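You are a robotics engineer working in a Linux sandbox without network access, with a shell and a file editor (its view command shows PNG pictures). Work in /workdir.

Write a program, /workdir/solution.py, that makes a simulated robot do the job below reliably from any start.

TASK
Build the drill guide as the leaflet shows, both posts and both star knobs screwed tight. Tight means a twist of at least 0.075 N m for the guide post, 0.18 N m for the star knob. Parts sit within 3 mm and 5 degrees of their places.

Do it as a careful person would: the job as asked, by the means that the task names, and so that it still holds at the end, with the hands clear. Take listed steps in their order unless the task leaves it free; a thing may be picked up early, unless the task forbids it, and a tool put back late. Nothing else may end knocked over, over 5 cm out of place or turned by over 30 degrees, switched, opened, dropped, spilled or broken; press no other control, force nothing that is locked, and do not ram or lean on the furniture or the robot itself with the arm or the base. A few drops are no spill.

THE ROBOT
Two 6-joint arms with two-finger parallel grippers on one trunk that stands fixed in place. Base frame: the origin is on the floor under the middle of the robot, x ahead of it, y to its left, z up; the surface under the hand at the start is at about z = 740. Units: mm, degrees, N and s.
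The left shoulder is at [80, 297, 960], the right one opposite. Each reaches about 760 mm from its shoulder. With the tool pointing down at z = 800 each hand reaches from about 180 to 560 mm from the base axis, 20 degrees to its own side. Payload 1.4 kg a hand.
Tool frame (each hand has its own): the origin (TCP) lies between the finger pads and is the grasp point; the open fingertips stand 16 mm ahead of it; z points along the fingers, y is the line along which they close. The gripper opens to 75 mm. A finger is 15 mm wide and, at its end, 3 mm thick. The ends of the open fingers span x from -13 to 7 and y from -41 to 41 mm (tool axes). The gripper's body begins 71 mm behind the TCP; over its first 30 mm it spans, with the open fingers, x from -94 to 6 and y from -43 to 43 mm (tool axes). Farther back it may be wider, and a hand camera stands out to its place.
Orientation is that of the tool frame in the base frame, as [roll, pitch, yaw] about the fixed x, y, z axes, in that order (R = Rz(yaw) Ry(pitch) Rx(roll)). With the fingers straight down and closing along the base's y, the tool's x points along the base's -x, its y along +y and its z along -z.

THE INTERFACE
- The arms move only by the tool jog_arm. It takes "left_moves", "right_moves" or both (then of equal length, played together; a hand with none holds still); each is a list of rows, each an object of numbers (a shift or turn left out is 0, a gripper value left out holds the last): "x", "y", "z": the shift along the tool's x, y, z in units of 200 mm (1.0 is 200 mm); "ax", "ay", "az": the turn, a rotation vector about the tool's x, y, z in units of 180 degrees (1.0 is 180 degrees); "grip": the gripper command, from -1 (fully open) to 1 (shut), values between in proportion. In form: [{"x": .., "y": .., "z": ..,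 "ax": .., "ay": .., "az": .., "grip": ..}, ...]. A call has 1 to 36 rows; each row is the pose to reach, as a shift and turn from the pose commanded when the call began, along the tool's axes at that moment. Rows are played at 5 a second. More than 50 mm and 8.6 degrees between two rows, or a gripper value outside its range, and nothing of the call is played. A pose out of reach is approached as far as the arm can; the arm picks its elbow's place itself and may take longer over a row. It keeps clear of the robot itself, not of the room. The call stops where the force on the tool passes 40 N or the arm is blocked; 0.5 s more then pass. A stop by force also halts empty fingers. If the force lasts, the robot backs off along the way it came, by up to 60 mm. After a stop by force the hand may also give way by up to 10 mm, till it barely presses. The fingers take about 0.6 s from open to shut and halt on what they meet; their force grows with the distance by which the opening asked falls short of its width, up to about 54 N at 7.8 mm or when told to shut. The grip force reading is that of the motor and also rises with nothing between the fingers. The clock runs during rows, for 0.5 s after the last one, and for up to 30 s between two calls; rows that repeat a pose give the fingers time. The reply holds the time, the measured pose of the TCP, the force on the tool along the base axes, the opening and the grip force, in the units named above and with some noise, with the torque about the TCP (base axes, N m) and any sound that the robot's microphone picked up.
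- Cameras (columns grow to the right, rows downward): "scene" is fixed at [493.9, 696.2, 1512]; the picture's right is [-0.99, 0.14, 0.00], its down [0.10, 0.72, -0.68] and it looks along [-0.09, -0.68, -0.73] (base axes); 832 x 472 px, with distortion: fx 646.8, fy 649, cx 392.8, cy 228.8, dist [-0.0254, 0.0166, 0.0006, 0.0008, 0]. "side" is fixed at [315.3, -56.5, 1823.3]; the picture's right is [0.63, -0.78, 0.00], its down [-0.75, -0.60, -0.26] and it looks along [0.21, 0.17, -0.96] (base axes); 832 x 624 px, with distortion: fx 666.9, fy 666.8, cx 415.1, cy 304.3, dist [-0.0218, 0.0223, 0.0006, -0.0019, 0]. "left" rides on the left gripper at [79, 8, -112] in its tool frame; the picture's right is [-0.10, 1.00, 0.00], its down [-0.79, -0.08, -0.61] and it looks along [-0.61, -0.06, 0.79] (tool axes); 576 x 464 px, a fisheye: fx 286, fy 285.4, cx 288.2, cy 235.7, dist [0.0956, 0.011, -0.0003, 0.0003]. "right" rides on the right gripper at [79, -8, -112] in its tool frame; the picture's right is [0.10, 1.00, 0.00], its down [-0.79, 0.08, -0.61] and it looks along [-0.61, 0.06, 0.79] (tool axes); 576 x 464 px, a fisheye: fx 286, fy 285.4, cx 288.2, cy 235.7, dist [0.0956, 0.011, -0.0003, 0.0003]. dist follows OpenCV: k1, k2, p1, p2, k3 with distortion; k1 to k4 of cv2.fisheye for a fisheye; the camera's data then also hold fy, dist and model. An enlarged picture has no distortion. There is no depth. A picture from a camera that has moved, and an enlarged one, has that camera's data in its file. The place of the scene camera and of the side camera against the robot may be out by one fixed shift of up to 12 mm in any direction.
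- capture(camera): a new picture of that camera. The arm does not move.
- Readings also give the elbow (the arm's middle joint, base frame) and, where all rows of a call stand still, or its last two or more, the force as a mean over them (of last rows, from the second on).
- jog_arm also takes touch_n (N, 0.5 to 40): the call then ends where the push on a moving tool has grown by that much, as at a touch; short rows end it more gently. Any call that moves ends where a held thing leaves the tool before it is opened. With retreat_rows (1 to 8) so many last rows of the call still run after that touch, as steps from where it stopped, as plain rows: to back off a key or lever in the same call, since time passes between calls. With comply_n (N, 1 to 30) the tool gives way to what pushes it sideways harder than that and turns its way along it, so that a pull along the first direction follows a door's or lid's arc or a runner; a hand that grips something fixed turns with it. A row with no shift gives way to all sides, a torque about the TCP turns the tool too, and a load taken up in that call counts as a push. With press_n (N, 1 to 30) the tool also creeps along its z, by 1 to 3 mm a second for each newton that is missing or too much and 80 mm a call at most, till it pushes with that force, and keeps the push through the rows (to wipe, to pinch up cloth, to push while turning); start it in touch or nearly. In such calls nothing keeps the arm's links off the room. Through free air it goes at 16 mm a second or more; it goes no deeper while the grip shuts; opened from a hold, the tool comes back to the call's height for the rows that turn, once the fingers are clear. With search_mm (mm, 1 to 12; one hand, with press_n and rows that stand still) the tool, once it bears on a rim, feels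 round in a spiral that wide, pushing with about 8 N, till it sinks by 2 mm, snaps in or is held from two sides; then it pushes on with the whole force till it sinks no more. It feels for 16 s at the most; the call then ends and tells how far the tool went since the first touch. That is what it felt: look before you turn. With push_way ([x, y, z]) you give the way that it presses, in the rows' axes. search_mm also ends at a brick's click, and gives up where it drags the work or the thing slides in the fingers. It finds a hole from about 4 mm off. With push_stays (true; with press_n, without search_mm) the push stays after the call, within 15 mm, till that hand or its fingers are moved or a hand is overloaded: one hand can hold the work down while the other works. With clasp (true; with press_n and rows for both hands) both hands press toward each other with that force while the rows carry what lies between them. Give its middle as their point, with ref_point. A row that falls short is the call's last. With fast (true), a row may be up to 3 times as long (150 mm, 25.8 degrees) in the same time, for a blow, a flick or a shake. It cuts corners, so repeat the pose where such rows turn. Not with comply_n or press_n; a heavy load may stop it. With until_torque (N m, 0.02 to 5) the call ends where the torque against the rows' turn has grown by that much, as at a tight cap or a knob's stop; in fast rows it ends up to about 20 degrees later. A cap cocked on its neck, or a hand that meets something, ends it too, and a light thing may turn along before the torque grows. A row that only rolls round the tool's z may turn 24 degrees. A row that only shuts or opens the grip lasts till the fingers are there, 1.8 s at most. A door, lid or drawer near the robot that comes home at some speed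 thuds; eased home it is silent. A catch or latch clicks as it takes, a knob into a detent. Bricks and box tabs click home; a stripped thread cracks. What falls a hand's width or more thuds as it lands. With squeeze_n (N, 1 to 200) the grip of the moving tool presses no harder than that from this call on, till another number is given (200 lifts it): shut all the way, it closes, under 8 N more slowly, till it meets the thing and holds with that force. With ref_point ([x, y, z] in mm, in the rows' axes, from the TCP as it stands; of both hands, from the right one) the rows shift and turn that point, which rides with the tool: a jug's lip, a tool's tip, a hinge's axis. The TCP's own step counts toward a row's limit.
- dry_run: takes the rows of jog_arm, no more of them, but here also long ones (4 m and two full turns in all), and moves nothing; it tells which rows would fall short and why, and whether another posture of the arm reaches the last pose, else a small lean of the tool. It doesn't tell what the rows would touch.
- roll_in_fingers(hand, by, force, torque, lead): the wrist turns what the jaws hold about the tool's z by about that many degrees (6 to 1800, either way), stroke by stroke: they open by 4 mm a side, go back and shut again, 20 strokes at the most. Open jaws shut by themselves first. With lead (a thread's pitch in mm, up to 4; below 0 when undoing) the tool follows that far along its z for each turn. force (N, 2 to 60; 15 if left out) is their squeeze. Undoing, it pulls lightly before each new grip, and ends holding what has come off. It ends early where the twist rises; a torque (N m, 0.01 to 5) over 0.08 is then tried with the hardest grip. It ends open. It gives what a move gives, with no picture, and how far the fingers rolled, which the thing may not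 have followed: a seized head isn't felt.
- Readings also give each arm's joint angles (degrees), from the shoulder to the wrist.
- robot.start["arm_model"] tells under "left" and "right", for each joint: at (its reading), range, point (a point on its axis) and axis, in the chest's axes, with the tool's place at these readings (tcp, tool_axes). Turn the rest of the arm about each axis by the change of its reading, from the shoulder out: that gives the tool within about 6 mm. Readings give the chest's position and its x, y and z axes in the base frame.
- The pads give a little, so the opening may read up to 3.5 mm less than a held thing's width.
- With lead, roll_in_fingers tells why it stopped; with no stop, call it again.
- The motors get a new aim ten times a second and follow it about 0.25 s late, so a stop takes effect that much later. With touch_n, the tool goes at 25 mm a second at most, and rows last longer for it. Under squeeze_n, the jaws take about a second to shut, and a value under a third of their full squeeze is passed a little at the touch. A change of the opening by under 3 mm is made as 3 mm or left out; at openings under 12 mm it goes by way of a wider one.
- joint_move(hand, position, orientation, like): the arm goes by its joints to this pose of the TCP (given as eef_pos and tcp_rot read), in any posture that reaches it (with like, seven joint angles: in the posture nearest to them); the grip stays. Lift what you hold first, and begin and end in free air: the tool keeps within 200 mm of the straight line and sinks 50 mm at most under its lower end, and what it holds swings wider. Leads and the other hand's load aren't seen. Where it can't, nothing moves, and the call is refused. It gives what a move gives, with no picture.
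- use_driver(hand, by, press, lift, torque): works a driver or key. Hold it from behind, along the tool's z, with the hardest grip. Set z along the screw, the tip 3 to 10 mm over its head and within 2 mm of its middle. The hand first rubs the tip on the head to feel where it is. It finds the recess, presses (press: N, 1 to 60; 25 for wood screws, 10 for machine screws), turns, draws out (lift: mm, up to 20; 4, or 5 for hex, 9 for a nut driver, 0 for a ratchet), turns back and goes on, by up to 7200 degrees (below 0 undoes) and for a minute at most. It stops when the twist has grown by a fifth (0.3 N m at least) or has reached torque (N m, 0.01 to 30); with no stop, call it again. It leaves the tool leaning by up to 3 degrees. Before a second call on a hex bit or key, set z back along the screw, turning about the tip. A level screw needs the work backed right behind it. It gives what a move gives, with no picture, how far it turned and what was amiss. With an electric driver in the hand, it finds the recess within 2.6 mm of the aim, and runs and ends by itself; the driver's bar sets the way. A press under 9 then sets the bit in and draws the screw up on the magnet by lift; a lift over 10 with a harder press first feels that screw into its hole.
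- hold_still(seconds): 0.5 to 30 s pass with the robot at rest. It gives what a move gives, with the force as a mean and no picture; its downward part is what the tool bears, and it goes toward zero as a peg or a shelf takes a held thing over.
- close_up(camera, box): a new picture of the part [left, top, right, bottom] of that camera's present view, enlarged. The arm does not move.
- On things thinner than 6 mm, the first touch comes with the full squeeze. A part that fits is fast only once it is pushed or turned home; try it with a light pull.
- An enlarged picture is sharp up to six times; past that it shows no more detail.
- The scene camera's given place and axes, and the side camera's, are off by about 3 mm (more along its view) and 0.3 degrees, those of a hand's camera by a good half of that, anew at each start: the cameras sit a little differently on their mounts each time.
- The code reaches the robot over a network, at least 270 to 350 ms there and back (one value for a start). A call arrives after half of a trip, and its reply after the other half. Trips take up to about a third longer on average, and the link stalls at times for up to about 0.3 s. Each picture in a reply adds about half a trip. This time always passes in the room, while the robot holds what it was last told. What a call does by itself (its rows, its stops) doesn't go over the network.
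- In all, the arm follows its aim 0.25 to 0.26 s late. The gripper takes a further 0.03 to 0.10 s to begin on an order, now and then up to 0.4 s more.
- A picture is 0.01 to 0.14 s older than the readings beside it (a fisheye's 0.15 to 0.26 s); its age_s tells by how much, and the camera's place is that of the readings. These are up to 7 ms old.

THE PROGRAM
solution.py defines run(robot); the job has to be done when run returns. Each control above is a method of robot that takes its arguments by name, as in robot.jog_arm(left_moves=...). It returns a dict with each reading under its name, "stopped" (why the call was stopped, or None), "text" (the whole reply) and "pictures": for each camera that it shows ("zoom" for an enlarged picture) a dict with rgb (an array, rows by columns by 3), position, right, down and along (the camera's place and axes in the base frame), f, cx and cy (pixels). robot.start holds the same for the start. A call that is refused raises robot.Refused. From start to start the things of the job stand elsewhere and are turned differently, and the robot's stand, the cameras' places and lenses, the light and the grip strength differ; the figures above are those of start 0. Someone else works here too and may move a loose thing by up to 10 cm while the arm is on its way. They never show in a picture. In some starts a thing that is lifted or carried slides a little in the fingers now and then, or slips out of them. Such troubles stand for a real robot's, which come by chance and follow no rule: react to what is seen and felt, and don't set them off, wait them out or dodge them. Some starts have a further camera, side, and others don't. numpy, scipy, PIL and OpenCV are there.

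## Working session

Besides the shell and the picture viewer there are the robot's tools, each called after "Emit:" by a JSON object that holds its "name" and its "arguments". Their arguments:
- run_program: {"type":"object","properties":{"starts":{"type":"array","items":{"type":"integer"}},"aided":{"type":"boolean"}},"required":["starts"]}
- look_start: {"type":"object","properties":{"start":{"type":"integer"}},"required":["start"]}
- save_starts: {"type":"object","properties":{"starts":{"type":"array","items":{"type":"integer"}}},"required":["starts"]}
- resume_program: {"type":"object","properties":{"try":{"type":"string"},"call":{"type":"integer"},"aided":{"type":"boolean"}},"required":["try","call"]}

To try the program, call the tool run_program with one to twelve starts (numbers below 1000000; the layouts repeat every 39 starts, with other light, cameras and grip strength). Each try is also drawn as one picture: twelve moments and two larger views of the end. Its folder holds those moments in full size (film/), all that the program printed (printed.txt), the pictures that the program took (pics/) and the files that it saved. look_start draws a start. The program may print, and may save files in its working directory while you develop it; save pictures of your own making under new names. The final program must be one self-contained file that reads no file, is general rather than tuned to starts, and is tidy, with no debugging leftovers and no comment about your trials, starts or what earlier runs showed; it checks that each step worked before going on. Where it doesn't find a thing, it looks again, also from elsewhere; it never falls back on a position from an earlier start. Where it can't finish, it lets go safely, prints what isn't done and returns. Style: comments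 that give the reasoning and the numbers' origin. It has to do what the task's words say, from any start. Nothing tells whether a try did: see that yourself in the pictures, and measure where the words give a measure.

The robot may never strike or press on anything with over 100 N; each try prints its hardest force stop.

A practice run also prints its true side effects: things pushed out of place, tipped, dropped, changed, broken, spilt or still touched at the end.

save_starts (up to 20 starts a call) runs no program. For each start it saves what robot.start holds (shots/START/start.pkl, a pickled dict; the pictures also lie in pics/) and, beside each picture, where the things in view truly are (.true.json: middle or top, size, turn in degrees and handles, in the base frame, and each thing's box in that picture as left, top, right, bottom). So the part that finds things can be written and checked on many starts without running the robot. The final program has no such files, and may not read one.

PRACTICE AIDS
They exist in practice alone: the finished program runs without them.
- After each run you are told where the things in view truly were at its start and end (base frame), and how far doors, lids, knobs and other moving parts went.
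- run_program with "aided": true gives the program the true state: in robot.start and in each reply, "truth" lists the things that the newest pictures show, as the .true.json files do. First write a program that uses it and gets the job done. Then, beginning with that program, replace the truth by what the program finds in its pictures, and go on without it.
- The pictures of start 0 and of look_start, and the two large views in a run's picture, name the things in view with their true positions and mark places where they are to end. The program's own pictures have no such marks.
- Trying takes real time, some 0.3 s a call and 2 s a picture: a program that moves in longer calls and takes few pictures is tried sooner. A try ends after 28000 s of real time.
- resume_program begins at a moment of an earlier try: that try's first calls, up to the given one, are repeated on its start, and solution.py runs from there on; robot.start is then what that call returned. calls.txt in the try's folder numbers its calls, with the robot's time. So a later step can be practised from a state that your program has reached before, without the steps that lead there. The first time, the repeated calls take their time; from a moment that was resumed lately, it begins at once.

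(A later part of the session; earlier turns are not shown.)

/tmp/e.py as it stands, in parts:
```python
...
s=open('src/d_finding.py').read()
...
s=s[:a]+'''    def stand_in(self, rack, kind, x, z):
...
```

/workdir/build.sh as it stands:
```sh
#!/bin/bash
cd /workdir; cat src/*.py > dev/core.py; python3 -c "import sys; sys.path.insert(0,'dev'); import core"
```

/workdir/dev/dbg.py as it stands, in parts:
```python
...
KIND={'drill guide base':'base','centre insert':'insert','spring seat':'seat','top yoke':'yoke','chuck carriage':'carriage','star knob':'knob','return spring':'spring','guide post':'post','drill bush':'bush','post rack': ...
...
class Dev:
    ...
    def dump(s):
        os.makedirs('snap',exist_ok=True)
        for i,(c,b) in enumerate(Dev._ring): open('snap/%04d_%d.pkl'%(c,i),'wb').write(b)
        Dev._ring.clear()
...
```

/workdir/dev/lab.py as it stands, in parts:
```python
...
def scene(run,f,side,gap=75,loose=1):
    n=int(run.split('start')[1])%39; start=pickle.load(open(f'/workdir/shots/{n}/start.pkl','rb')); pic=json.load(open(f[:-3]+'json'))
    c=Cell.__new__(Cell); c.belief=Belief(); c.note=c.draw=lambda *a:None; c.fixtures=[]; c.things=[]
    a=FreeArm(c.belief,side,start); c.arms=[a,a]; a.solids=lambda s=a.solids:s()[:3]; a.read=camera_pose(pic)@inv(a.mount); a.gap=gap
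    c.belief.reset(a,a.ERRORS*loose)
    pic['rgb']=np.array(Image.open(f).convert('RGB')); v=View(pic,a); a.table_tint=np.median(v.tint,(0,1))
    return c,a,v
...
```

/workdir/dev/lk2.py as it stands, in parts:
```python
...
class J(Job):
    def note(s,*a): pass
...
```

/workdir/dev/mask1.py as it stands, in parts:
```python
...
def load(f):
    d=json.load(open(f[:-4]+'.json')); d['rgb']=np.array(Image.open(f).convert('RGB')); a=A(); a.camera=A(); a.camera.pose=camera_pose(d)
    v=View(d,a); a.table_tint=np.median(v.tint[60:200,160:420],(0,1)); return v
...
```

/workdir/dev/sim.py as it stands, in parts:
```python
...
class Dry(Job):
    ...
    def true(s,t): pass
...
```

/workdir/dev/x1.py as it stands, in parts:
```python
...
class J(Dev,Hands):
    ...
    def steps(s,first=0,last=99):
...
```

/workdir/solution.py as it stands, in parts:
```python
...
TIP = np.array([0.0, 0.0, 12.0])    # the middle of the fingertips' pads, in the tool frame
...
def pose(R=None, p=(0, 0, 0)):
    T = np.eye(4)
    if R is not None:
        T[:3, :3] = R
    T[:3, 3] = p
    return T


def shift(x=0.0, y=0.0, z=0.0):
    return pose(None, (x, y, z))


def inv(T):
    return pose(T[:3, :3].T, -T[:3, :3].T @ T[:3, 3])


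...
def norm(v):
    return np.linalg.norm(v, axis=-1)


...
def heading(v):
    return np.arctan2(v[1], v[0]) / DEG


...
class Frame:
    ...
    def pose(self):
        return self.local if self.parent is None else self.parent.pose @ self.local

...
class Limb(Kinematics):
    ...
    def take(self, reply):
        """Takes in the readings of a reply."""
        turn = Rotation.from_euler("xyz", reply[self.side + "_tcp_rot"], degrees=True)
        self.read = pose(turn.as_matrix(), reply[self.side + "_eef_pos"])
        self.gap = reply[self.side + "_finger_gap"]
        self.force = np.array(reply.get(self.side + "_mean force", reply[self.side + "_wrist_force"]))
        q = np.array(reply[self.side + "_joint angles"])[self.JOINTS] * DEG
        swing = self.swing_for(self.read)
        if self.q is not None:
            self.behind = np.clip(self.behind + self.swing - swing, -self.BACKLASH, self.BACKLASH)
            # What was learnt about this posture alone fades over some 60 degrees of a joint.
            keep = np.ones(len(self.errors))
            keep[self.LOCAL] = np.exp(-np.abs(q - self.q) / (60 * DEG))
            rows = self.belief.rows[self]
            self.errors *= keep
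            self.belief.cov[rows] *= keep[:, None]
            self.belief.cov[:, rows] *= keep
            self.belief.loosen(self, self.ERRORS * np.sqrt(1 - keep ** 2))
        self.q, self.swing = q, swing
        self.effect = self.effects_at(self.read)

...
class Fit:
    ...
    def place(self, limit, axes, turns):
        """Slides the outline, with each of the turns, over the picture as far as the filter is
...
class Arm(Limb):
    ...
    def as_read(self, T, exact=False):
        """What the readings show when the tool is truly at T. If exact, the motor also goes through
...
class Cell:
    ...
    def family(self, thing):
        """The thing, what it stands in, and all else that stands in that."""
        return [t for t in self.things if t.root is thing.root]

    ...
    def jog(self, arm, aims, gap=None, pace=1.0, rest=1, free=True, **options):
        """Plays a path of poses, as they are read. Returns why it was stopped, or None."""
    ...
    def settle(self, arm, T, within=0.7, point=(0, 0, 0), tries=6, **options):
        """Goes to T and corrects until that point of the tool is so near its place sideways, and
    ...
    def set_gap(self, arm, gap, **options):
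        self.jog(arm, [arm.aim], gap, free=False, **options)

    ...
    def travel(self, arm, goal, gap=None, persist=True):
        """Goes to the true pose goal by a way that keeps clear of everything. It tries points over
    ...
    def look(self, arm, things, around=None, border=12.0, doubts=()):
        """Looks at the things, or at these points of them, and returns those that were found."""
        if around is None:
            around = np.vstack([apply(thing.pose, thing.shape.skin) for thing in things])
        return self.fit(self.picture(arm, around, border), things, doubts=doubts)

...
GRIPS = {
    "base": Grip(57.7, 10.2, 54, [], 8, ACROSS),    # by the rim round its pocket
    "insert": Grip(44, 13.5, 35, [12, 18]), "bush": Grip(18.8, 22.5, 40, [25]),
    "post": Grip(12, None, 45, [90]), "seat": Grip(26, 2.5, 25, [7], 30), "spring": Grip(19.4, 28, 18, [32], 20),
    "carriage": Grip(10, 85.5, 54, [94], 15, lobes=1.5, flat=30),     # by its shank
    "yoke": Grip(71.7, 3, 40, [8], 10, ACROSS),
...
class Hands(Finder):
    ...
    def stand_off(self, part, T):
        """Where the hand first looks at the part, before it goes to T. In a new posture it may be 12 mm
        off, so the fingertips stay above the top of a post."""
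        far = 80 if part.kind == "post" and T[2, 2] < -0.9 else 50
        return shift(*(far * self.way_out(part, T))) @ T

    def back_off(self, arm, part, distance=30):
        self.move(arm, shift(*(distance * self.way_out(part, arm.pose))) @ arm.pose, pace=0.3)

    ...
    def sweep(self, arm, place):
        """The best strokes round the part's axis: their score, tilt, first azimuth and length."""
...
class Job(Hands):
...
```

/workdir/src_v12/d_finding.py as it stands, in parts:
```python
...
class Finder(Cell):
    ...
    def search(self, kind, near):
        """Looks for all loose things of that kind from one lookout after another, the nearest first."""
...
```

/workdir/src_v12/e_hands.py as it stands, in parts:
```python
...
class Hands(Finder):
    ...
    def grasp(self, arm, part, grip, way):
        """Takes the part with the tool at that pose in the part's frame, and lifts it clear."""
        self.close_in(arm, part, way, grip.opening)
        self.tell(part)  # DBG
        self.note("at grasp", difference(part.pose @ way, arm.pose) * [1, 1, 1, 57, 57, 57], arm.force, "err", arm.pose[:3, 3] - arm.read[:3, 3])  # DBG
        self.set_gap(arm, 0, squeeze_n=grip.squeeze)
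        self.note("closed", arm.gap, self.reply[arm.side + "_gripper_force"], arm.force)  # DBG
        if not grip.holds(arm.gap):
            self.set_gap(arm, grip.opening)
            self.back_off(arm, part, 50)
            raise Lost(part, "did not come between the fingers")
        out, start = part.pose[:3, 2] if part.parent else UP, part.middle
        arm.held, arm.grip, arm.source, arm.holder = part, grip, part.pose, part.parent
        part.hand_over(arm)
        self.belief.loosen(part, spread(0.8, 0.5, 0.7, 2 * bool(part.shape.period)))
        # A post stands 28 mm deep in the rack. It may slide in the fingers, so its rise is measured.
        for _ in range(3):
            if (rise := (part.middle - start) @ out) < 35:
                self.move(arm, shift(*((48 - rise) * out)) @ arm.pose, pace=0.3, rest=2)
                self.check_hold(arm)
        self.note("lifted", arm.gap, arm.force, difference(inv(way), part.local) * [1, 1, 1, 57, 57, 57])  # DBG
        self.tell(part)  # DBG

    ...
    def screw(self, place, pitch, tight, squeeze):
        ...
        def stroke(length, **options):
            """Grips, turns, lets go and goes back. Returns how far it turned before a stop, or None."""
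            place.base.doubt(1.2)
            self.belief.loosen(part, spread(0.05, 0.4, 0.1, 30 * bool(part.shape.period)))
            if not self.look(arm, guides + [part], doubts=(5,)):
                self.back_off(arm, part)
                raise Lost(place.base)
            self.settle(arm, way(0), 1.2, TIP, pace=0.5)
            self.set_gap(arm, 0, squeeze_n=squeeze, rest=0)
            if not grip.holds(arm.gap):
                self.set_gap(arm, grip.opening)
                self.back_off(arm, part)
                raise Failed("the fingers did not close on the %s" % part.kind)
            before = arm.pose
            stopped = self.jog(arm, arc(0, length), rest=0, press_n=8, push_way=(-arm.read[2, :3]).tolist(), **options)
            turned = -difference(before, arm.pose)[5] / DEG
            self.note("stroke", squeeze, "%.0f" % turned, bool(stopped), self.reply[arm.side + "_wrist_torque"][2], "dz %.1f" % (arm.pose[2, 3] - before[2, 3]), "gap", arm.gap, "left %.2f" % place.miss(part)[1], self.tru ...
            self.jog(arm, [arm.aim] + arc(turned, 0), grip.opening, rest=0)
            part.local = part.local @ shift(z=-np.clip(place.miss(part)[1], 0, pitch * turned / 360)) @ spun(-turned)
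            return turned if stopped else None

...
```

```bash
cd /workdir; grep -E "stroke|screwed|home\?" runs/032_start40/log.txt | cut -c1-150; echo; python3 - <<'EOF'
import glob,re,numpy as np
res={40:[],24:[]}
for f in glob.glob('runs/03[0-9]_*/log.txt')+glob.glob('runs/02[5-9]_*/log.txt'):
    rows=[]
    for l in open(f):
        m=re.search(r'stroke (\d+) (-?\d+) (True|False) (-?[\d.]+)',l)
        if m: rows.append((int(m[1]),int(m[2]),m[3]=='True',float(m[4])))
        if 'screwed' in l and len(rows)>4:
            if rows[-1][0] in res: res[rows[-1][0]].append([r[3] for r in rows[:2]]+[r[3] for r in rows[-4:]])
            rows=[]
for k,v in res.items():
    v=np.array(v); print(k,len(v)); print(np.percentile(v,[5,25,50,75,95],axis=0).round(2))
EOF
```

```text
146   234 stroke 40 160 False 0.05 dz -2.1 gap 11.2 left 4.30 [360, -58] z756 t0 y132 [359, 2] z740 t0 y-89
152   252 stroke 40 159 False 0.05 dz -2.5 gap 11.0 left 3.78 [360, -58] z755 t0 y-27 [359, 2] z740 t0 y-89
159   270 stroke 40 159 False 0.03 dz -2.0 gap 11.0 left 3.22 [360, -58] z755 t0 y173 [359, 2] z740 t0 y-89
165   286 stroke 40 159 False 0.01 dz -2.1 gap 11.0 left 2.60 [360, -58] z754 t0 y14 [359, 2] z740 t0 y-89
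170   302 stroke 40 159 False 0.01 dz -2.2 gap 11.2 left 1.90 [360, -58] z753 t0 y-146 [359, 2] z740 t0 y-89
175   318 stroke 40 159 False 0.01 dz -2.0 gap 11.2 left 1.30 [360, -58] z753 t0 y55 [359, 2] z740 t0 y-89
180   333 stroke 40 121 True -0.15 dz -1.2 gap 11.2 left 0.73 [360, -58] z752 t0 y-66 [359, 2] z740 t0 y-89
185   343 stroke 40 7 True -0.18 dz -0.4 gap 11.2 left 0.12 [360, -58] z752 t0 y-65 [359, 2] z740 t0 y-89
188   344   home? 0.44 0.88
191   350 stroke 40 39 False 0.21 dz -2.6 gap 11.0 left 0.45 [360, -58] z752 t0 y-69 [359, 2] z740 t0 y-89
196   358 stroke 40 39 False 0.2 dz -2.5 gap 11.2 left 0.29 [360, -58] z752 t0 y-69 [359, 2] z740 t0 y-89
198   362 screwed [0.13 0.13 0.17] [360, -58] z752 t0 y-69
239   444 stroke 40 160 False 0.07 dz -2.1 gap 11.2 left 5.58 [358, 62] z756 t0 y140 [359, 2] z740 t0 y-89
244   461 stroke 40 159 False 0.11 dz -2.1 gap 11.2 left 4.79 [358, 62] z755 t0 y-19 [359, 2] z740 t0 y-89
249   476 stroke 40 159 False 0.04 dz -2.0 gap 11.2 left 3.93 [358, 62] z755 t0 y-177 [359, 2] z740 t0 y-89
254   491 stroke 40 159 False 0.02 dz -2.1 gap 11.2 left 3.21 [359, 62] z754 t0 y24 [359, 2] z740 t0 y-89
259   506 stroke 40 159 False 0.08 dz -2.0 gap 11.2 left 2.35 [359, 62] z753 t0 y-135 [359, 2] z740 t0 y-89
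264   523 stroke 40 160 False 0.07 dz -1.8 gap 11.2 left 1.68 [359, 62] z753 t0 y69 [359, 2] z740 t0 y-89
269   537 stroke 40 125 True -0.09 dz -1.1 gap 11.2 left 0.94 [359, 62] z752 t0 y-52 [360, 2] z740 t0 y-89
275   548 stroke 40 5 True -0.17 dz -0.3 gap 11.0 left 0.28 [359, 62] z752 t0 y-59 [360, 2] z740 t0 y-89
278   549   home? -0.24 0.85
282   556 stroke 40 40 False 0.11 dz -2.5 gap 11.2 left -0.23 [359, 62] z752 t0 y-60 [360, 2] z740 t0 y-89
288   566 stroke 40 39 False 0.16 dz -2.2 gap 11.2 left 0.07 [359, 62] z752 t0 y-60 [360, 2] z740 t0 y-89
290   570 screwed [0.5  0.   0.32] [359, 62] z752 t0 y-60
636  1167 stroke 24 129 False 0.04 dz -1.9 gap 27.8 left 6.49 [360, -58] z928 t0 y-69 [360, 2] z740 t0 y-89
641  1180 stroke 24 129 False 0.09 dz -3.5 gap 24.8 left 6.02 [361, -57] z927 t0 y151 [360, 2] z740 t0 y-89
646  1193 stroke 24 129 False 0.08 dz -2.4 gap 24.6 left 5.84 [361, -58] z927 t0 y31 [360, 2] z740 t0 y-89
651  1206 stroke 24 129 False 0.07 dz -2.3 gap 24.6 left 5.39 [361, -58] z927 t0 y-89 [360, 2] z740 t0 y-89
656  1220 stroke 24 129 False 0.08 dz -2.6 gap 24.6 left 5.20 [361, -58] z926 t0 y151 [360, 2] z740 t0 y-89
661  1234 stroke 24 129 False 0.04 dz -2.4 gap 24.6 left 4.92 [361, -57] z926 t0 y31 [360, 2] z740 t0 y-89
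666  1248 stroke 24 129 False 0.05 dz -2.2 gap 24.6 left 4.50 [361, -58] z926 t0 y-89 [360, 2] z740 t0 y-89
671  1261 stroke 24 129 False 0.08 dz -2.3 gap 24.6 left 4.20 [361, -58] z925 t0 y151 [360, 2] z740 t0 y-89
676  1274 stroke 24 129 False 0.04 dz -2.5 gap 24.6 left 3.79 [361, -58] z925 t0 y31 [360, 2] z740 t0 y-89
681  1288 stroke 24 129 False 0.08 dz -2.5 gap 24.6 left 3.54 [361, -58] z925 t0 y-89 [360, 2] z740 t0 y-89
686  1302 stroke 24 129 False 0.05 dz -2.4 gap 24.6 left 3.33 [361, -58] z924 t0 y151 [360, 2] z740 t0 y-89
691  1316 stroke 24 129 False 0.03 dz -2.2 gap 24.6 left 2.91 [361, -58] z924 t0 y31 [360, 2] z740 t0 y-89
696  1330 stroke 24 130 False 0.05 dz -2.2 gap 24.6 left 2.70 [361, -58] z924 t0 y-90 [360, 2] z740 t0 y-89
701  1344 stroke 24 129 False 0.07 dz -2.0 gap 24.6 left 2.45 [361, -58] z923 t0 y150 [360, 2] z740 t0 y-89
706  1358 stroke 24 129 False 0.04 dz -3.0 gap 24.6 left 2.09 [361, -57] z923 t0 y31 [360, 2] z740 t0 y-89
711  1372 stroke 24 130 False 0.04 dz -2.7 gap 24.6 left 1.52 [361, -58] z923 t0 y-89 [360, 2] z740 t0 y-89
716  1385 stroke 24 129 False -0.01 dz -2.4 gap 24.6 left 1.16 [361, -58] z922 t0 y150 [360, 2] z740 t0 y-89
721  1399 stroke 24 115 True -0.13 dz -1.6 gap 24.6 left 0.69 [361, -57] z922 t0 y45 [360, 2] z740 t0 y-89
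726  1409 stroke 24 5 True 0.05 dz -0.1 gap 24.8 left 0.17 [361, -58] z922 t0 y36 [360, 2] z740 t0 y-89
729  1410   home? 0.39 0.61
732  1418 stroke 24 63 False 0.28 dz -2.8 gap 27.8 left 0.18 [361, -58] z922 t0 y14 [360, 2] z740 t0 y-89
737  1428 stroke 24 65 False 0.15 dz -2.2 gap 15.6 left 0.29 [360, -58] z922 t0 y14 [360, 2] z740 t0 y-89
739  1433 screwed [0.08 0.11 0.12] [360, -58] z922 t0 y14
781  1514 stroke 24 159 False 0.12 dz -2.6 gap 27.6 left 6.32 [359, 62] z928 t0 y-77 [360, 2] z740 t0 y-89
786  1529 stroke 24 159 False 0.05 dz -2.0 gap 24.6 left 5.94 [359, 62] z927 t0 y122 [360, 2] z740 t0 y-89
791  1544 stroke 24 159 False 0.08 dz -2.4 gap 27.8 left 5.38 [359, 63] z927 t0 y-37 [360, 2] z740 t0 y-89
796  1559 stroke 24 159 False 0.08 dz -2.6 gap 27.2 left 5.05 [359, 62] z926 t0 y166 [360, 2] z740 t0 y-89
801  1574 stroke 24 159 False 0.07 dz -2.6 gap 24.6 left 4.51 [359, 62] z926 t0 y1 [360, 2] z740 t0 y-89
806  1588 stroke 24 159 False 0.08 dz -1.9 gap 27.6 left 4.02 [359, 62] z925 t0 y-159 [360, 2] z740 t0 y-89
811  1604 stroke 24 159 False 0.05 dz -2.5 gap 27.2 left 3.65 [359, 62] z925 t0 y44 [360, 2] z740 t0 y-89
816  1619 stroke 24 159 False 0.12 dz -2.2 gap 24.6 left 3.17 [359, 62] z924 t0 y-118 [360, 2] z740 t0 y-89
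821  1634 stroke 24 159 False 0.05 dz -1.8 gap 27.6 left 2.68 [359, 62] z924 t0 y82 [360, 2] z740 t0 y-89
826  1649 stroke 24 159 False 0.11 dz -1.9 gap 27.2 left 2.19 [359, 62] z924 t0 y-76 [360, 2] z740 t0 y-89
831  1664 stroke 24 159 False 0.09 dz -2.1 gap 24.6 left 1.73 [359, 62] z923 t0 y121 [360, 2] z740 t0 y-89
836  1680 stroke 24 159 False 0.08 dz -2.4 gap 27.6 left 1.28 [359, 62] z923 t0 y-39 [360, 2] z740 t0 y-89
841  1695 stroke 24 159 False 0.13 dz -2.4 gap 27.4 left 0.84 [359, 62] z922 t0 y164 [360, 2] z740 t0 y-89
846  1711 stroke 24 93 True -0.11 dz -1.1 gap 24.6 left 0.45 [359, 62] z922 t0 y67 [360, 2] z740 t0 y-89
851  1720 stroke 24 5 True -0.13 dz -0.7 gap 28.0 left 0.17 [359, 62] z922 t0 y69 [360, 2] z740 t0 y-89
854  1721   home? 0.03 0.63
857  1728 stroke 24 62 False 0.58 dz -3.4 gap 25.2 left -0.05 [359, 62] z922 t0 y46 [360, 2] z740 t0 y-89
862  1738 stroke 24 61 False 0.57 dz -4.3 gap 25.2 left -0.04 [359, 62] z922 t0 y43 [360, 2] z740 t0 y-89
864  1743 screwed [ 0.54 -0.04  0.2 ] [359, 62] z922 t0 y42

40 148
[[ 0.01  0.   -0.15 -0.18  0.09  0.08]
 [ 0.03  0.03 -0.12 -0.15  0.12  0.12]
 [ 0.05  0.05 -0.1  -0.13  0.15  0.15]
 [ 0.07  0.06 -0.08 -0.1   0.18  0.17]
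 [ 0.09  0.08 -0.05 -0.05  0.21  0.22]]
24 31
[[ 0.04  0.02 -0.19 -0.22  0.02 -0.  ]
 [ 0.06  0.04 -0.12 -0.16  0.28  0.06]
 [ 0.08  0.07 -0.09 -0.1   0.38  0.34]
 [ 0.09  0.08 -0.06 -0.08  0.5   0.44]
 [ 0.1   0.11 -0.04  0.06  0.57  0.56]]
```

```bash
cd /workdir; grep -ln "torque" dev/*.py; cat dev/x13.py; cat dev/dbg.py | head -90
```

```text
dev/core.py
dev/sim.py
dev/x2.py
dev/x3.py
"""Chosen steps of the job; practises recovery by opening the hand on the way."""
from dbg import *
import traceback,resource,json
class J(Dev,Job):
    drop=False; cut=None; lifts=[]; lifts_rest=[]
    def call(s,name,**kw):
        if s.lifts and name=='jog_arm' and any(a.held for a in s.arms): s.cut=s.lifts.pop(0); s.lifts_rest,s.lifts=s.lifts,[]
        if s.cut is not None and name=='jog_arm':
            key=[k for k in kw if k.endswith('_moves')][0]; rows=kw[key]; k=min(s.cut,len(rows)-2); s.cut=None
            arm=s.arms[key[0]=='r']; rows=[dict(r,grip=-1.0 if i>=k else 1.0) for i,r in enumerate(rows[:k+3])]
            super().call(name,**{key:rows+rows[-1:]*6}); arm.aim=arm.read
            part=arm.held; lost=Slipped(part,'was dropped'); arm.held=None; s.forget(part)
            s.note('INJECT drop',part.kind,lost.near,k,len(kw[key])); raise lost
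        return super().call(name,**kw)
    def put(s,arm,place):
        if s.drop: s.drop=False; s.cut=int(s.rng.integers(*s.cfg.get('rows',(2,8))))
        super().put(arm,place)
    pushed=False
    def grasp(s,arm,part,grip,way):
        if s.steps and s.cfg.get('nudge') and part.lies and not s.pushed: s.pushed=True; s.tell(part); s.nudge(part)
        s.lifts,s.lifts_rest=s.lifts or s.lifts_rest,[]
        if s.cfg.get('only_upright') and (lean(part.pose)>10 or not part.parent): s.lifts=[]
        super().grasp(arm,part,grip,way)
    flipped=False
    def look_across(s,post):
        super().look_across(post)
        if s.cfg.get('flip') and not s.flipped:
            s.flipped=True; post.put(None,shift(*(8*post.pose[:3,2]))@post.end_for_end,spread(2,3,1.5,1)); s.note('INJECT flip'); s.tell(post)
    def screw(s,place,*a):
        if place.kind in s.cfg['screw']: super().screw(place,*a)
    def build(s):
        n=os.path.basename(os.getcwd()).split('start')[1]
        s.cfg=json.load(open('/workdir/dev/plans.json'))[n]; s.rng=np.random.default_rng(int(n)+s.cfg.get('seed',0))
        s.persist(s.survey,tries=2); s.persist(s.draw_base_near,tries=5); s.steps=s.leaflet(s.of_kind('base')[0])
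        for i in s.cfg['steps']:
            place=s.steps[i]; s.note('=====',place.kind); s.drop=i in s.cfg['drop']; s.lifts=[]; s.lifts_rest=list(s.cfg.get('lift',{}).get(str(i),[])); s.pushed=False
            try: s.persist(s.build_in,place,tries=s.cfg.get('tries',6)+len(s.lifts_rest))
            except Failed as e:
                s.note('GAVE UP',e); s.clear_away()
                if place.kind in s.cfg['screw'] or place.kind in ('yoke',): return
                if not s.loose(place.kind): continue
                for t in s.loose(place.kind)[:1]: t.fitted=True
def run(robot):
    s=J(robot); s.truth=robot.start.get('truth',{}); t0=time.time()
    try:
        try: s.build()
        except Failed as e: s.note('GAVE UP',e)
        s.clear_away()
    except Exception: s.note('CRASH',traceback.format_exc())
    s.note('END',sum(p.done for p in s.steps),'real %.0f cpu %.0f rss %d'%(time.time()-t0,time.process_time(),resource.getrusage(0).ru_maxrss/1000))
import sys; sys.path.insert(0,'/workdir/dev')
from core import *
import pickle,time
np.set_printoptions(suppress=True,linewidth=200,precision=2)
KIND={'drill guide base':'base','centre insert':'insert','spring seat':'seat','top yoke':'yoke','chuck carriage':'carriage','star knob':'knob','return spring':'spring','guide post':'post','drill bush':'bush','post rack':'rack','carriage rest':'rest'}
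def overlay(view,things,blockers,path=None,k=2,col=(0,255,0),img=None):
    if img is None:
        g=(view.rgb/255.)**0.7*255
        img=cv2.resize(g.astype(np.uint8),None,fx=k,fy=k,interpolation=cv2.INTER_CUBIC)
    for t in things:
        if t.kind=='rest': continue
        try: F=Fit(view,t,lambda:blockers(t)); F.view=view; px=F.outline(spacing=4)[0]
        except Exception as e: continue
        for x,y in px[view.within(px,0)]:
            cv2.circle(img,(int((x+.5)*k),int((y+.5)*k)),1 if k>1 else 0,col,-1)
    if path: cv2.imwrite(path,img[...,::-1])
    return img

import os
class Dev:
    """Mixed into the job in practice runs."""
    _log=None; _n=0; calls=0; clock=0; truth={}; DRAW=True
    def note(s,*a):
        if Dev._log is None: Dev._log=open('log.txt','w')
        if a[0] in('FAILED','  STUCK'): s.dump()
        print('%3d %5.0f'%(s.calls,s.clock),*[np.round(x,2) if isinstance(x,(float,np.ndarray,list)) and not (isinstance(x,list) and x and not isinstance(x[0],float)) else x for x in a],file=Dev._log,flush=True)
    _ring=collections.deque(maxlen=4)
    def fit(s,view,things,*a,**k):
        if s.DRAW and (things or a):
            d={k:v for k,v in s.__dict__.items() if k not in('robot','reply')}
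            try: Dev._ring.append((s.calls,pickle.dumps((d,Dev._pic,view.arm.side,[s.things.index(t) for t in things],a,k))))
            except Exception: pass
        return super().fit(view,things,*a,**k)
    _pic=None
    def dump(s):
        os.makedirs('snap',exist_ok=True)
        for i,(c,b) in enumerate(Dev._ring): open('snap/%04d_%d.pkl'%(c,i),'wb').write(b)
        Dev._ring.clear()
    def call(s,name,**kw):
        r=super().call(name,**kw)
        if name in('capture','close_up'): Dev._pic=dict(list(r['pictures'].values())[0])
        pass; s.calls+=1; s.clock=r.get('clock',s.clock)
        if r.get('stopped'): s.note('   STOP',name,r['stopped'][:110])
        for line in r['text'].split('\n'):
            if name not in('capture','close_up') and not line.startswith(('left','right','chest','clock','stopped')): s.note('   TEXT',line[:150])
        if 'truth' in r:
            s.truth=r['truth']; s.watch_truth()
        s.reply=r
        return r
    _last={}
    def watch_truth(s):
        # logs things that moved or tipped while no hand held their kind
        for kind in set(KIND.values()):
            now=[x for x in s.truth if KIND.get(x['name'])==kind]
            old=Dev._last.setdefault(kind,[])
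            held=any(a.held and a.held.kind==kind for a in s.arms)
            for x in now:
                c=np.array(x['centre'])
                near=[o for o in old if norm(np.array(o['centre'])-c)<4 and abs((o.get('tilt') or 0)-(x.get('tilt') or 0))<8]
                if not near:
                    if not held and len(old)>=COUNTS.get(kind,1): s.note('   TRUTH moved',kind,x['centre'],'tilt',x.get('tilt'),'yaw',x['yaw'])
                    old.append(x)
                else: near[0].update(x) if held else None
    def draw(s,view,things,found):
        if not s.DRAW: return
        bl=lambda t:s.blockers(view.arm,t)
        img=overlay(view,found,bl,k=1); img=overlay(view,[t for t in things if t not in found],bl,k=1,col=(255,0,255),img=img)
        os.makedirs('ov',exist_ok=True); Dev._n+=1; cv2.imwrite('ov/%04d_%s%d.jpg'%(s.calls,view.arm.side[0],Dev._n%10),img[...,::-1],[1,92])
    def tell(s,t):
        c=apply(t.pose,t.shape.bounds[0]); tr=[x for x in s.truth if KIND.get(x['name'])==t.kind]
        x=min(tr,key=lambda x:norm(np.array(x['centre'])-c)) if tr else None
        s.note('  ',t.kind,'believed',c,'foot %.1f lean %.1f'%(t.pose[2,3],lean(t.pose)),*(['true',x['centre'],x['foot_top_z'],x.get('tilt'),x['yaw']] if x else []))
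    def true(s,t):
        c=apply(t.pose,t.shape.bounds[0]); tr=[x for x in s.truth if KIND.get(x['name'])==t.kind]
        x=min(tr,key=lambda x:norm(np.array(x['centre'])-c)) if tr else None
        return x and '%s z%d t%s y%d'%([int(v) for v in x['centre'][:2]],x['foot_top_z'][0],x.get('tilt'),x['yaw'])
    def checkpoint(s,tag):
        r,s.robot=s.robot,None; rep,s.reply=getattr(s,'reply',None),None
        pickle.dump(s.__dict__,open('ck_%s.pkl'%tag,'wb')); s.robot=r; s.reply=rep; s.note('CHECKPOINT',tag,'call',s.calls)
    @classmethod
    def restore(cls,robot,run,tag):
        s=cls.__new__(cls); s.__dict__.update(pickle.load(open(f'/workdir/runs/{run}/ck_{tag}.pkl','rb'))); s.robot=robot; return s
    def from_truth(s):
        for t in s.robot.start['truth']:
            if t['name'] in KIND:
                s.things.append(Thing(s.belief,KIND[t['name']],None,shift(*t['centre'][:2],t['foot_top_z'][0])@spun(t['yaw']),spread(1.5,.1,.05,1*bool(SHAPES[KIND[t['name']]].period)) if KIND[t['name']]!='post' else spread(1,.3,1,0)))
        g=lambda k:[t for t in s.things if t.kind==k]
        if not g('rest'): s.things.append(Thing(s.belief,'rest',None,shift(z=-14)@g('carriage')[0].pose,spread(1,.1,.05,1)))
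        for t in g('post')+g('bush'): t.hand_over(g('rack')[0])
        g('carriage')[0].hand_over(g('rest')[0])
```

```bash
cd /workdir; grep -n "def jog" -A42 src/c_motion.py | cut -d- -f2- | grep -v DBG | cut -c1-130; grep -n "def set_gap" -A14 src/*.py | cut -d- -f3- | cut -c1-130; grep -n "def sweep" -A26 src/e_hands.py | cut -d- -f2- | cut -c1-130; python3 - <<'EOF'
import json,glob
f=glob.glob('/workdir/shots/*/pics/*scene.true.json')[0]
print(json.dumps(json.load(open(f)))[:900])
EOF
```

```text
117:    def jog(self, arm, aims, gap=None, pace=1.0, rest=1, free=True, **options):
        """Plays a path of poses, as they are read. Returns why it was stopped, or None."""
        grip = {} if gap is None else {"grip": float(np.clip(1 - gap / 37.5, -1, 1))}
        aims = list(aims)
        while aims:
            # A call has 36 rows at the most, and a rotation vector tells of less than half a turn.
            path = [arm.aim]
            while aims and len(path) + rest <= 36 and norm(difference(arm.aim, path[-1])[3:]) < 168 * DEG:
                change = difference(path[-1], aims[0])
                n = int(max(norm(change[:3]) / 46, norm(change[3:]) / (8.4 * DEG)) / pace) + 1
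                path.append(moved(path[-1], change / n) if n > 1 else aims.pop(0))
            rows = []
            for aim in path[1:] + path[-1:] * (0 if aims else rest):
                change = inv(arm.aim) @ aim
                numbers = np.r_[change[:3, 3] / 200, rotvec(change) / np.pi].tolist()
                rows.append(dict(zip(("x", "y", "z", "ax", "ay", "az"), numbers), **grip))
            swing = arm.swing
            reply = self.call("jog_arm", **{arm.side + "_moves": rows}, **options)
            arm.jolt(arm.swing - swing)
            arm.aim = path[-1]
            if reply["stopped"] or "press_n" in options:
                arm.aim = arm.read
            if arm.held and (arm.gap < 3 or "left the tool" in (reply["stopped"] or "")):
                part, arm.held = arm.held, None
                raise self.lose(part, "slipped out of the fingers", Slipped)
            if reply["stopped"]:
                return reply["stopped"]
        if free:
            # Part of a miss is the joints' friction, which stays; part is chance, which doesn't.
            miss = difference(arm.aim, arm.read)
            arm.aim = moved(arm.aim, miss * (0.6 if norm(miss[:3]) < 2.5 else 1))
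        return None

    def move(self, arm, T, **options):
        """A straight move to the true pose T."""
        if self.jog(arm, [arm.as_read(T, exact=True)], **options):
            raise Failed("the %s hand met something" % arm.side)

    def settle(self, arm, T, within=0.7, point=(0, 0, 0), tries=6, **options):
        """Goes to T and corrects until that point of the tool is so near its place sideways, and
        twice that in height: each move ends about 0.7 mm off, by chance. Corrections add up, so it
        gives up where something holds the hand back with more than the joints' usual friction."""
        for tried in range(tries):
src/c_motion.py:169:    def set_gap(self, arm, gap, **options):
        self.jog(arm, [arm.aim], gap, free=False, **options)

    def room(self, arm, q, gap=None, enough=40.0, close=(), alone=False, without=None):
        """How far the arm, in posture q, and what it holds keep from the things, the table, the
        trunk and, unless alone, the other arm. If things are named as close, the fingers and what they hold
        may touch these and the table. One thing may be left out altogether."""
        solids = arm.solids(q, gap)
        front, body = solids[:2], solids[2:]
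        if arm.held:
            front.append((arm.held.shape, body[0][1] @ arm.held.local))
        # The other arm is given 20 mm more, since the robot's own guard stops short of it.
        least = clearance(front + body, [] if alone else self.other(arm).solids(), enough + 20) - 20
        least = clearance(front + body, self.fixtures, least)
        for shape, T in body if close else front + body:
540:    def sweep(self, arm, place):
        """The best strokes round the part's axis: their score, tilt, first azimuth and length."""
        part, grip, best = place.part, GRIPS[place.kind], (0, 0, 0, 0)
        close = [part] + [t for t in self.family(place.base) if t.kind == "yoke"]
        for tilt in TILTS[:5]:
            poses = [shift(*place.pose[:3, 3]) @ grip.way(a, tilt) for a in ALL_ROUND]
            postures = [arm.posture(T) for T in poses]
            free = [q is not None and arm.posture(self.stand_off(part, T)) is not None and arm.bend(q) > 35 * DEG
                    and self.room(arm, q, grip.opening, 16, close, True, part) > 15 for T, q in zip(poses, postures)]
            for i in np.flatnonzero(free):
                n = 0
                while n < 16 and free[i - n - 1]:
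                    n += 1
                roll = abs(postures[i - n // 2][5])
                best = max(best, (10 * n - 2.5 * abs(tilt - 10) - 10 * roll, tilt, 10 * i, 10 * n))
        return best

    def screw(self, place, pitch, tight, squeeze):
        """Turns the part clockwise, stroke by stroke, until it is home and the fingers slip on it."""
        part, grip = place.part, GRIPS[place.kind]
        (_, tilt, first, span), arm = max(((self.sweep(arm, place), arm) for arm in self.arms), key=lambda s: s[0])
        self.note("sweep", arm.side, tilt, first, span)  # DBG
        if span < 30:
            raise Failed("no room to turn the %s" % part.kind)
        helper, guides = self.other(arm), [t for t in self.family(place.base) if t.kind in ("base", "yoke")]

        def way(turned):
{"time_s": 0.0, "things": [{"name": "drill guide base", "centre": [407.0, 15.0, 753.0], "size": [170.0, 110.0, 26.0], "yaw": -94.0, "tilt": 0, "foot_top_z": [740.0, 766.0], "box": [376, 200, 480, 285]}, {"name": "centre insert", "centre": [412.0, 142.0, 752.0], "size": [44.0, 43.0, 24.0], "yaw": -91.0, "tilt": 0, "foot_top_z": [740.0, 764.0], "box": [377, 273, 409, 306]}, {"name": "drill bush", "centre": [569.0, 140.0, 770.0], "size": [19.0, 18.0, 32.0], "yaw": -104.0, "tilt": 0, "foot_top_z": [754.0, 786.0], "box": [286, 237, 300, 252]}, {"name": "spring seat", "centre": [356.0, 151.0, 747.0], "size": [26.0, 25.0, 14.0], "yaw": -74.0, "tilt": 0, "foot_top_z": [740.0, 754.0], "box": [419, 298, 438, 319]}, {"name": "return spring", "centre": [307.0, 223.0, 767.0], "size": [20.0, 19.0, 55.0], "yaw": -107.0, "tilt": 0, "foot_top_z": [740.0, 795.0], "box": [437, 328, 455, 367]}, {"name": "sp
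```

```bash
cd /workdir; cat > dev/x14.py <<'EOF'
"""Measures twist against true angle after screwing; also the drop tests of x13."""
from x13 import *
import x13
class P(J):
    def screw(s,place,*a):
        super().screw(place,*a)
        if s.cfg.get('probe') and place.kind in s.cfg['screw'] and s.steps.index(place) in s.cfg['probe']:
            s.probe(place); Job.screw(s,place,*a)
    def probe(s,place):
        part,grip=place.part,GRIPS[place.kind]
        (_,tilt,first,span),arm=max(((s.sweep(arm,place),arm) for arm in s.arms),key=lambda v:v[0])
        guides=[t for t in s.family(place.base) if t.kind in('base','yoke')]
        way=lambda t:shift(*place.pose[:2,3],part.pose[2,3])@grip.way(first-t,tilt)
        mid=span*0.62
        if grip.lobes:
            best=[]
        s.travel(arm,s.stand_off(part,way(mid)),grip.opening)
        s.look(arm,guides+[part],doubts=(5,)); s.settle(arm,way(mid),1.2,TIP,pace=.5)
        def log(tag,t):
            tr=lambda k,c:min([x for x in s.truth if KIND.get(x['name'])==k],key=lambda x:norm(np.array(x['centre'][:2])-c))['yaw']
            c=place.pose[:2,3]; r=s.reply
            s.note('PROBE',place.kind,tag,'cmd %.0f'%t,'hand %.1f'%(heading(arm.pose[:2,1])),'part',tr(place.kind,c),'post',tr('post',c),'base',tr('base',c),
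                   'tz',r[arm.side+'_wrist_torque'][2],'fz',r[arm.side+'_wrist_force'][2],'gap',arm.gap,'grip',r[arm.side+'_gripper_force'])
        log('open',0)
        s.set_gap(arm,0,squeeze_n=200,rest=3); log('shut',0)
        s.jog(arm,[arm.aim]*3,rest=0,press_n=10,push_way=(-arm.read[2,:3]).tolist())
        off=inv(arm.as_read(way(mid)))@arm.aim
        go=lambda t:s.jog(arm,[shift(z=-3)@arm.as_read(way(mid+t))@off],free=False,rest=3)
        for t in range(0,-51,-2): go(t); log('undo',t)
        for t in range(-48,31,2): go(t); log('redo',t)
        s.set_gap(arm,grip.opening); log('open',0); s.back_off(arm,part)
def run(robot):
    x13.J=P; x13.run(robot)
EOF
echo "import sys; sys.path.insert(0,'/workdir/dev')
from x14 import run" > solution.py; cat stub.py
python3 - <<'EOF'
import json
p={}
for n in (150,151,152,153): p[str(n)]={"steps":[2,3,9,10],"drop":[],"screw":["post","knob"],"probe":[2,10],"tries":8}
for n in (144,154,155,156): p[str(n)]={"steps":[0,1,2],"drop":[],"screw":[],"tries":8,"lift":{"1":[4,4],"2":[4,4]},"only_upright":True}
json.dump(p,open('/workdir/dev/plans.json','w'))
EOF
./build.sh; cd dev; python3 -c "import x14"
```

```text
import sys; sys.path.insert(0,'/workdir/dev')
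from x13 import run
```

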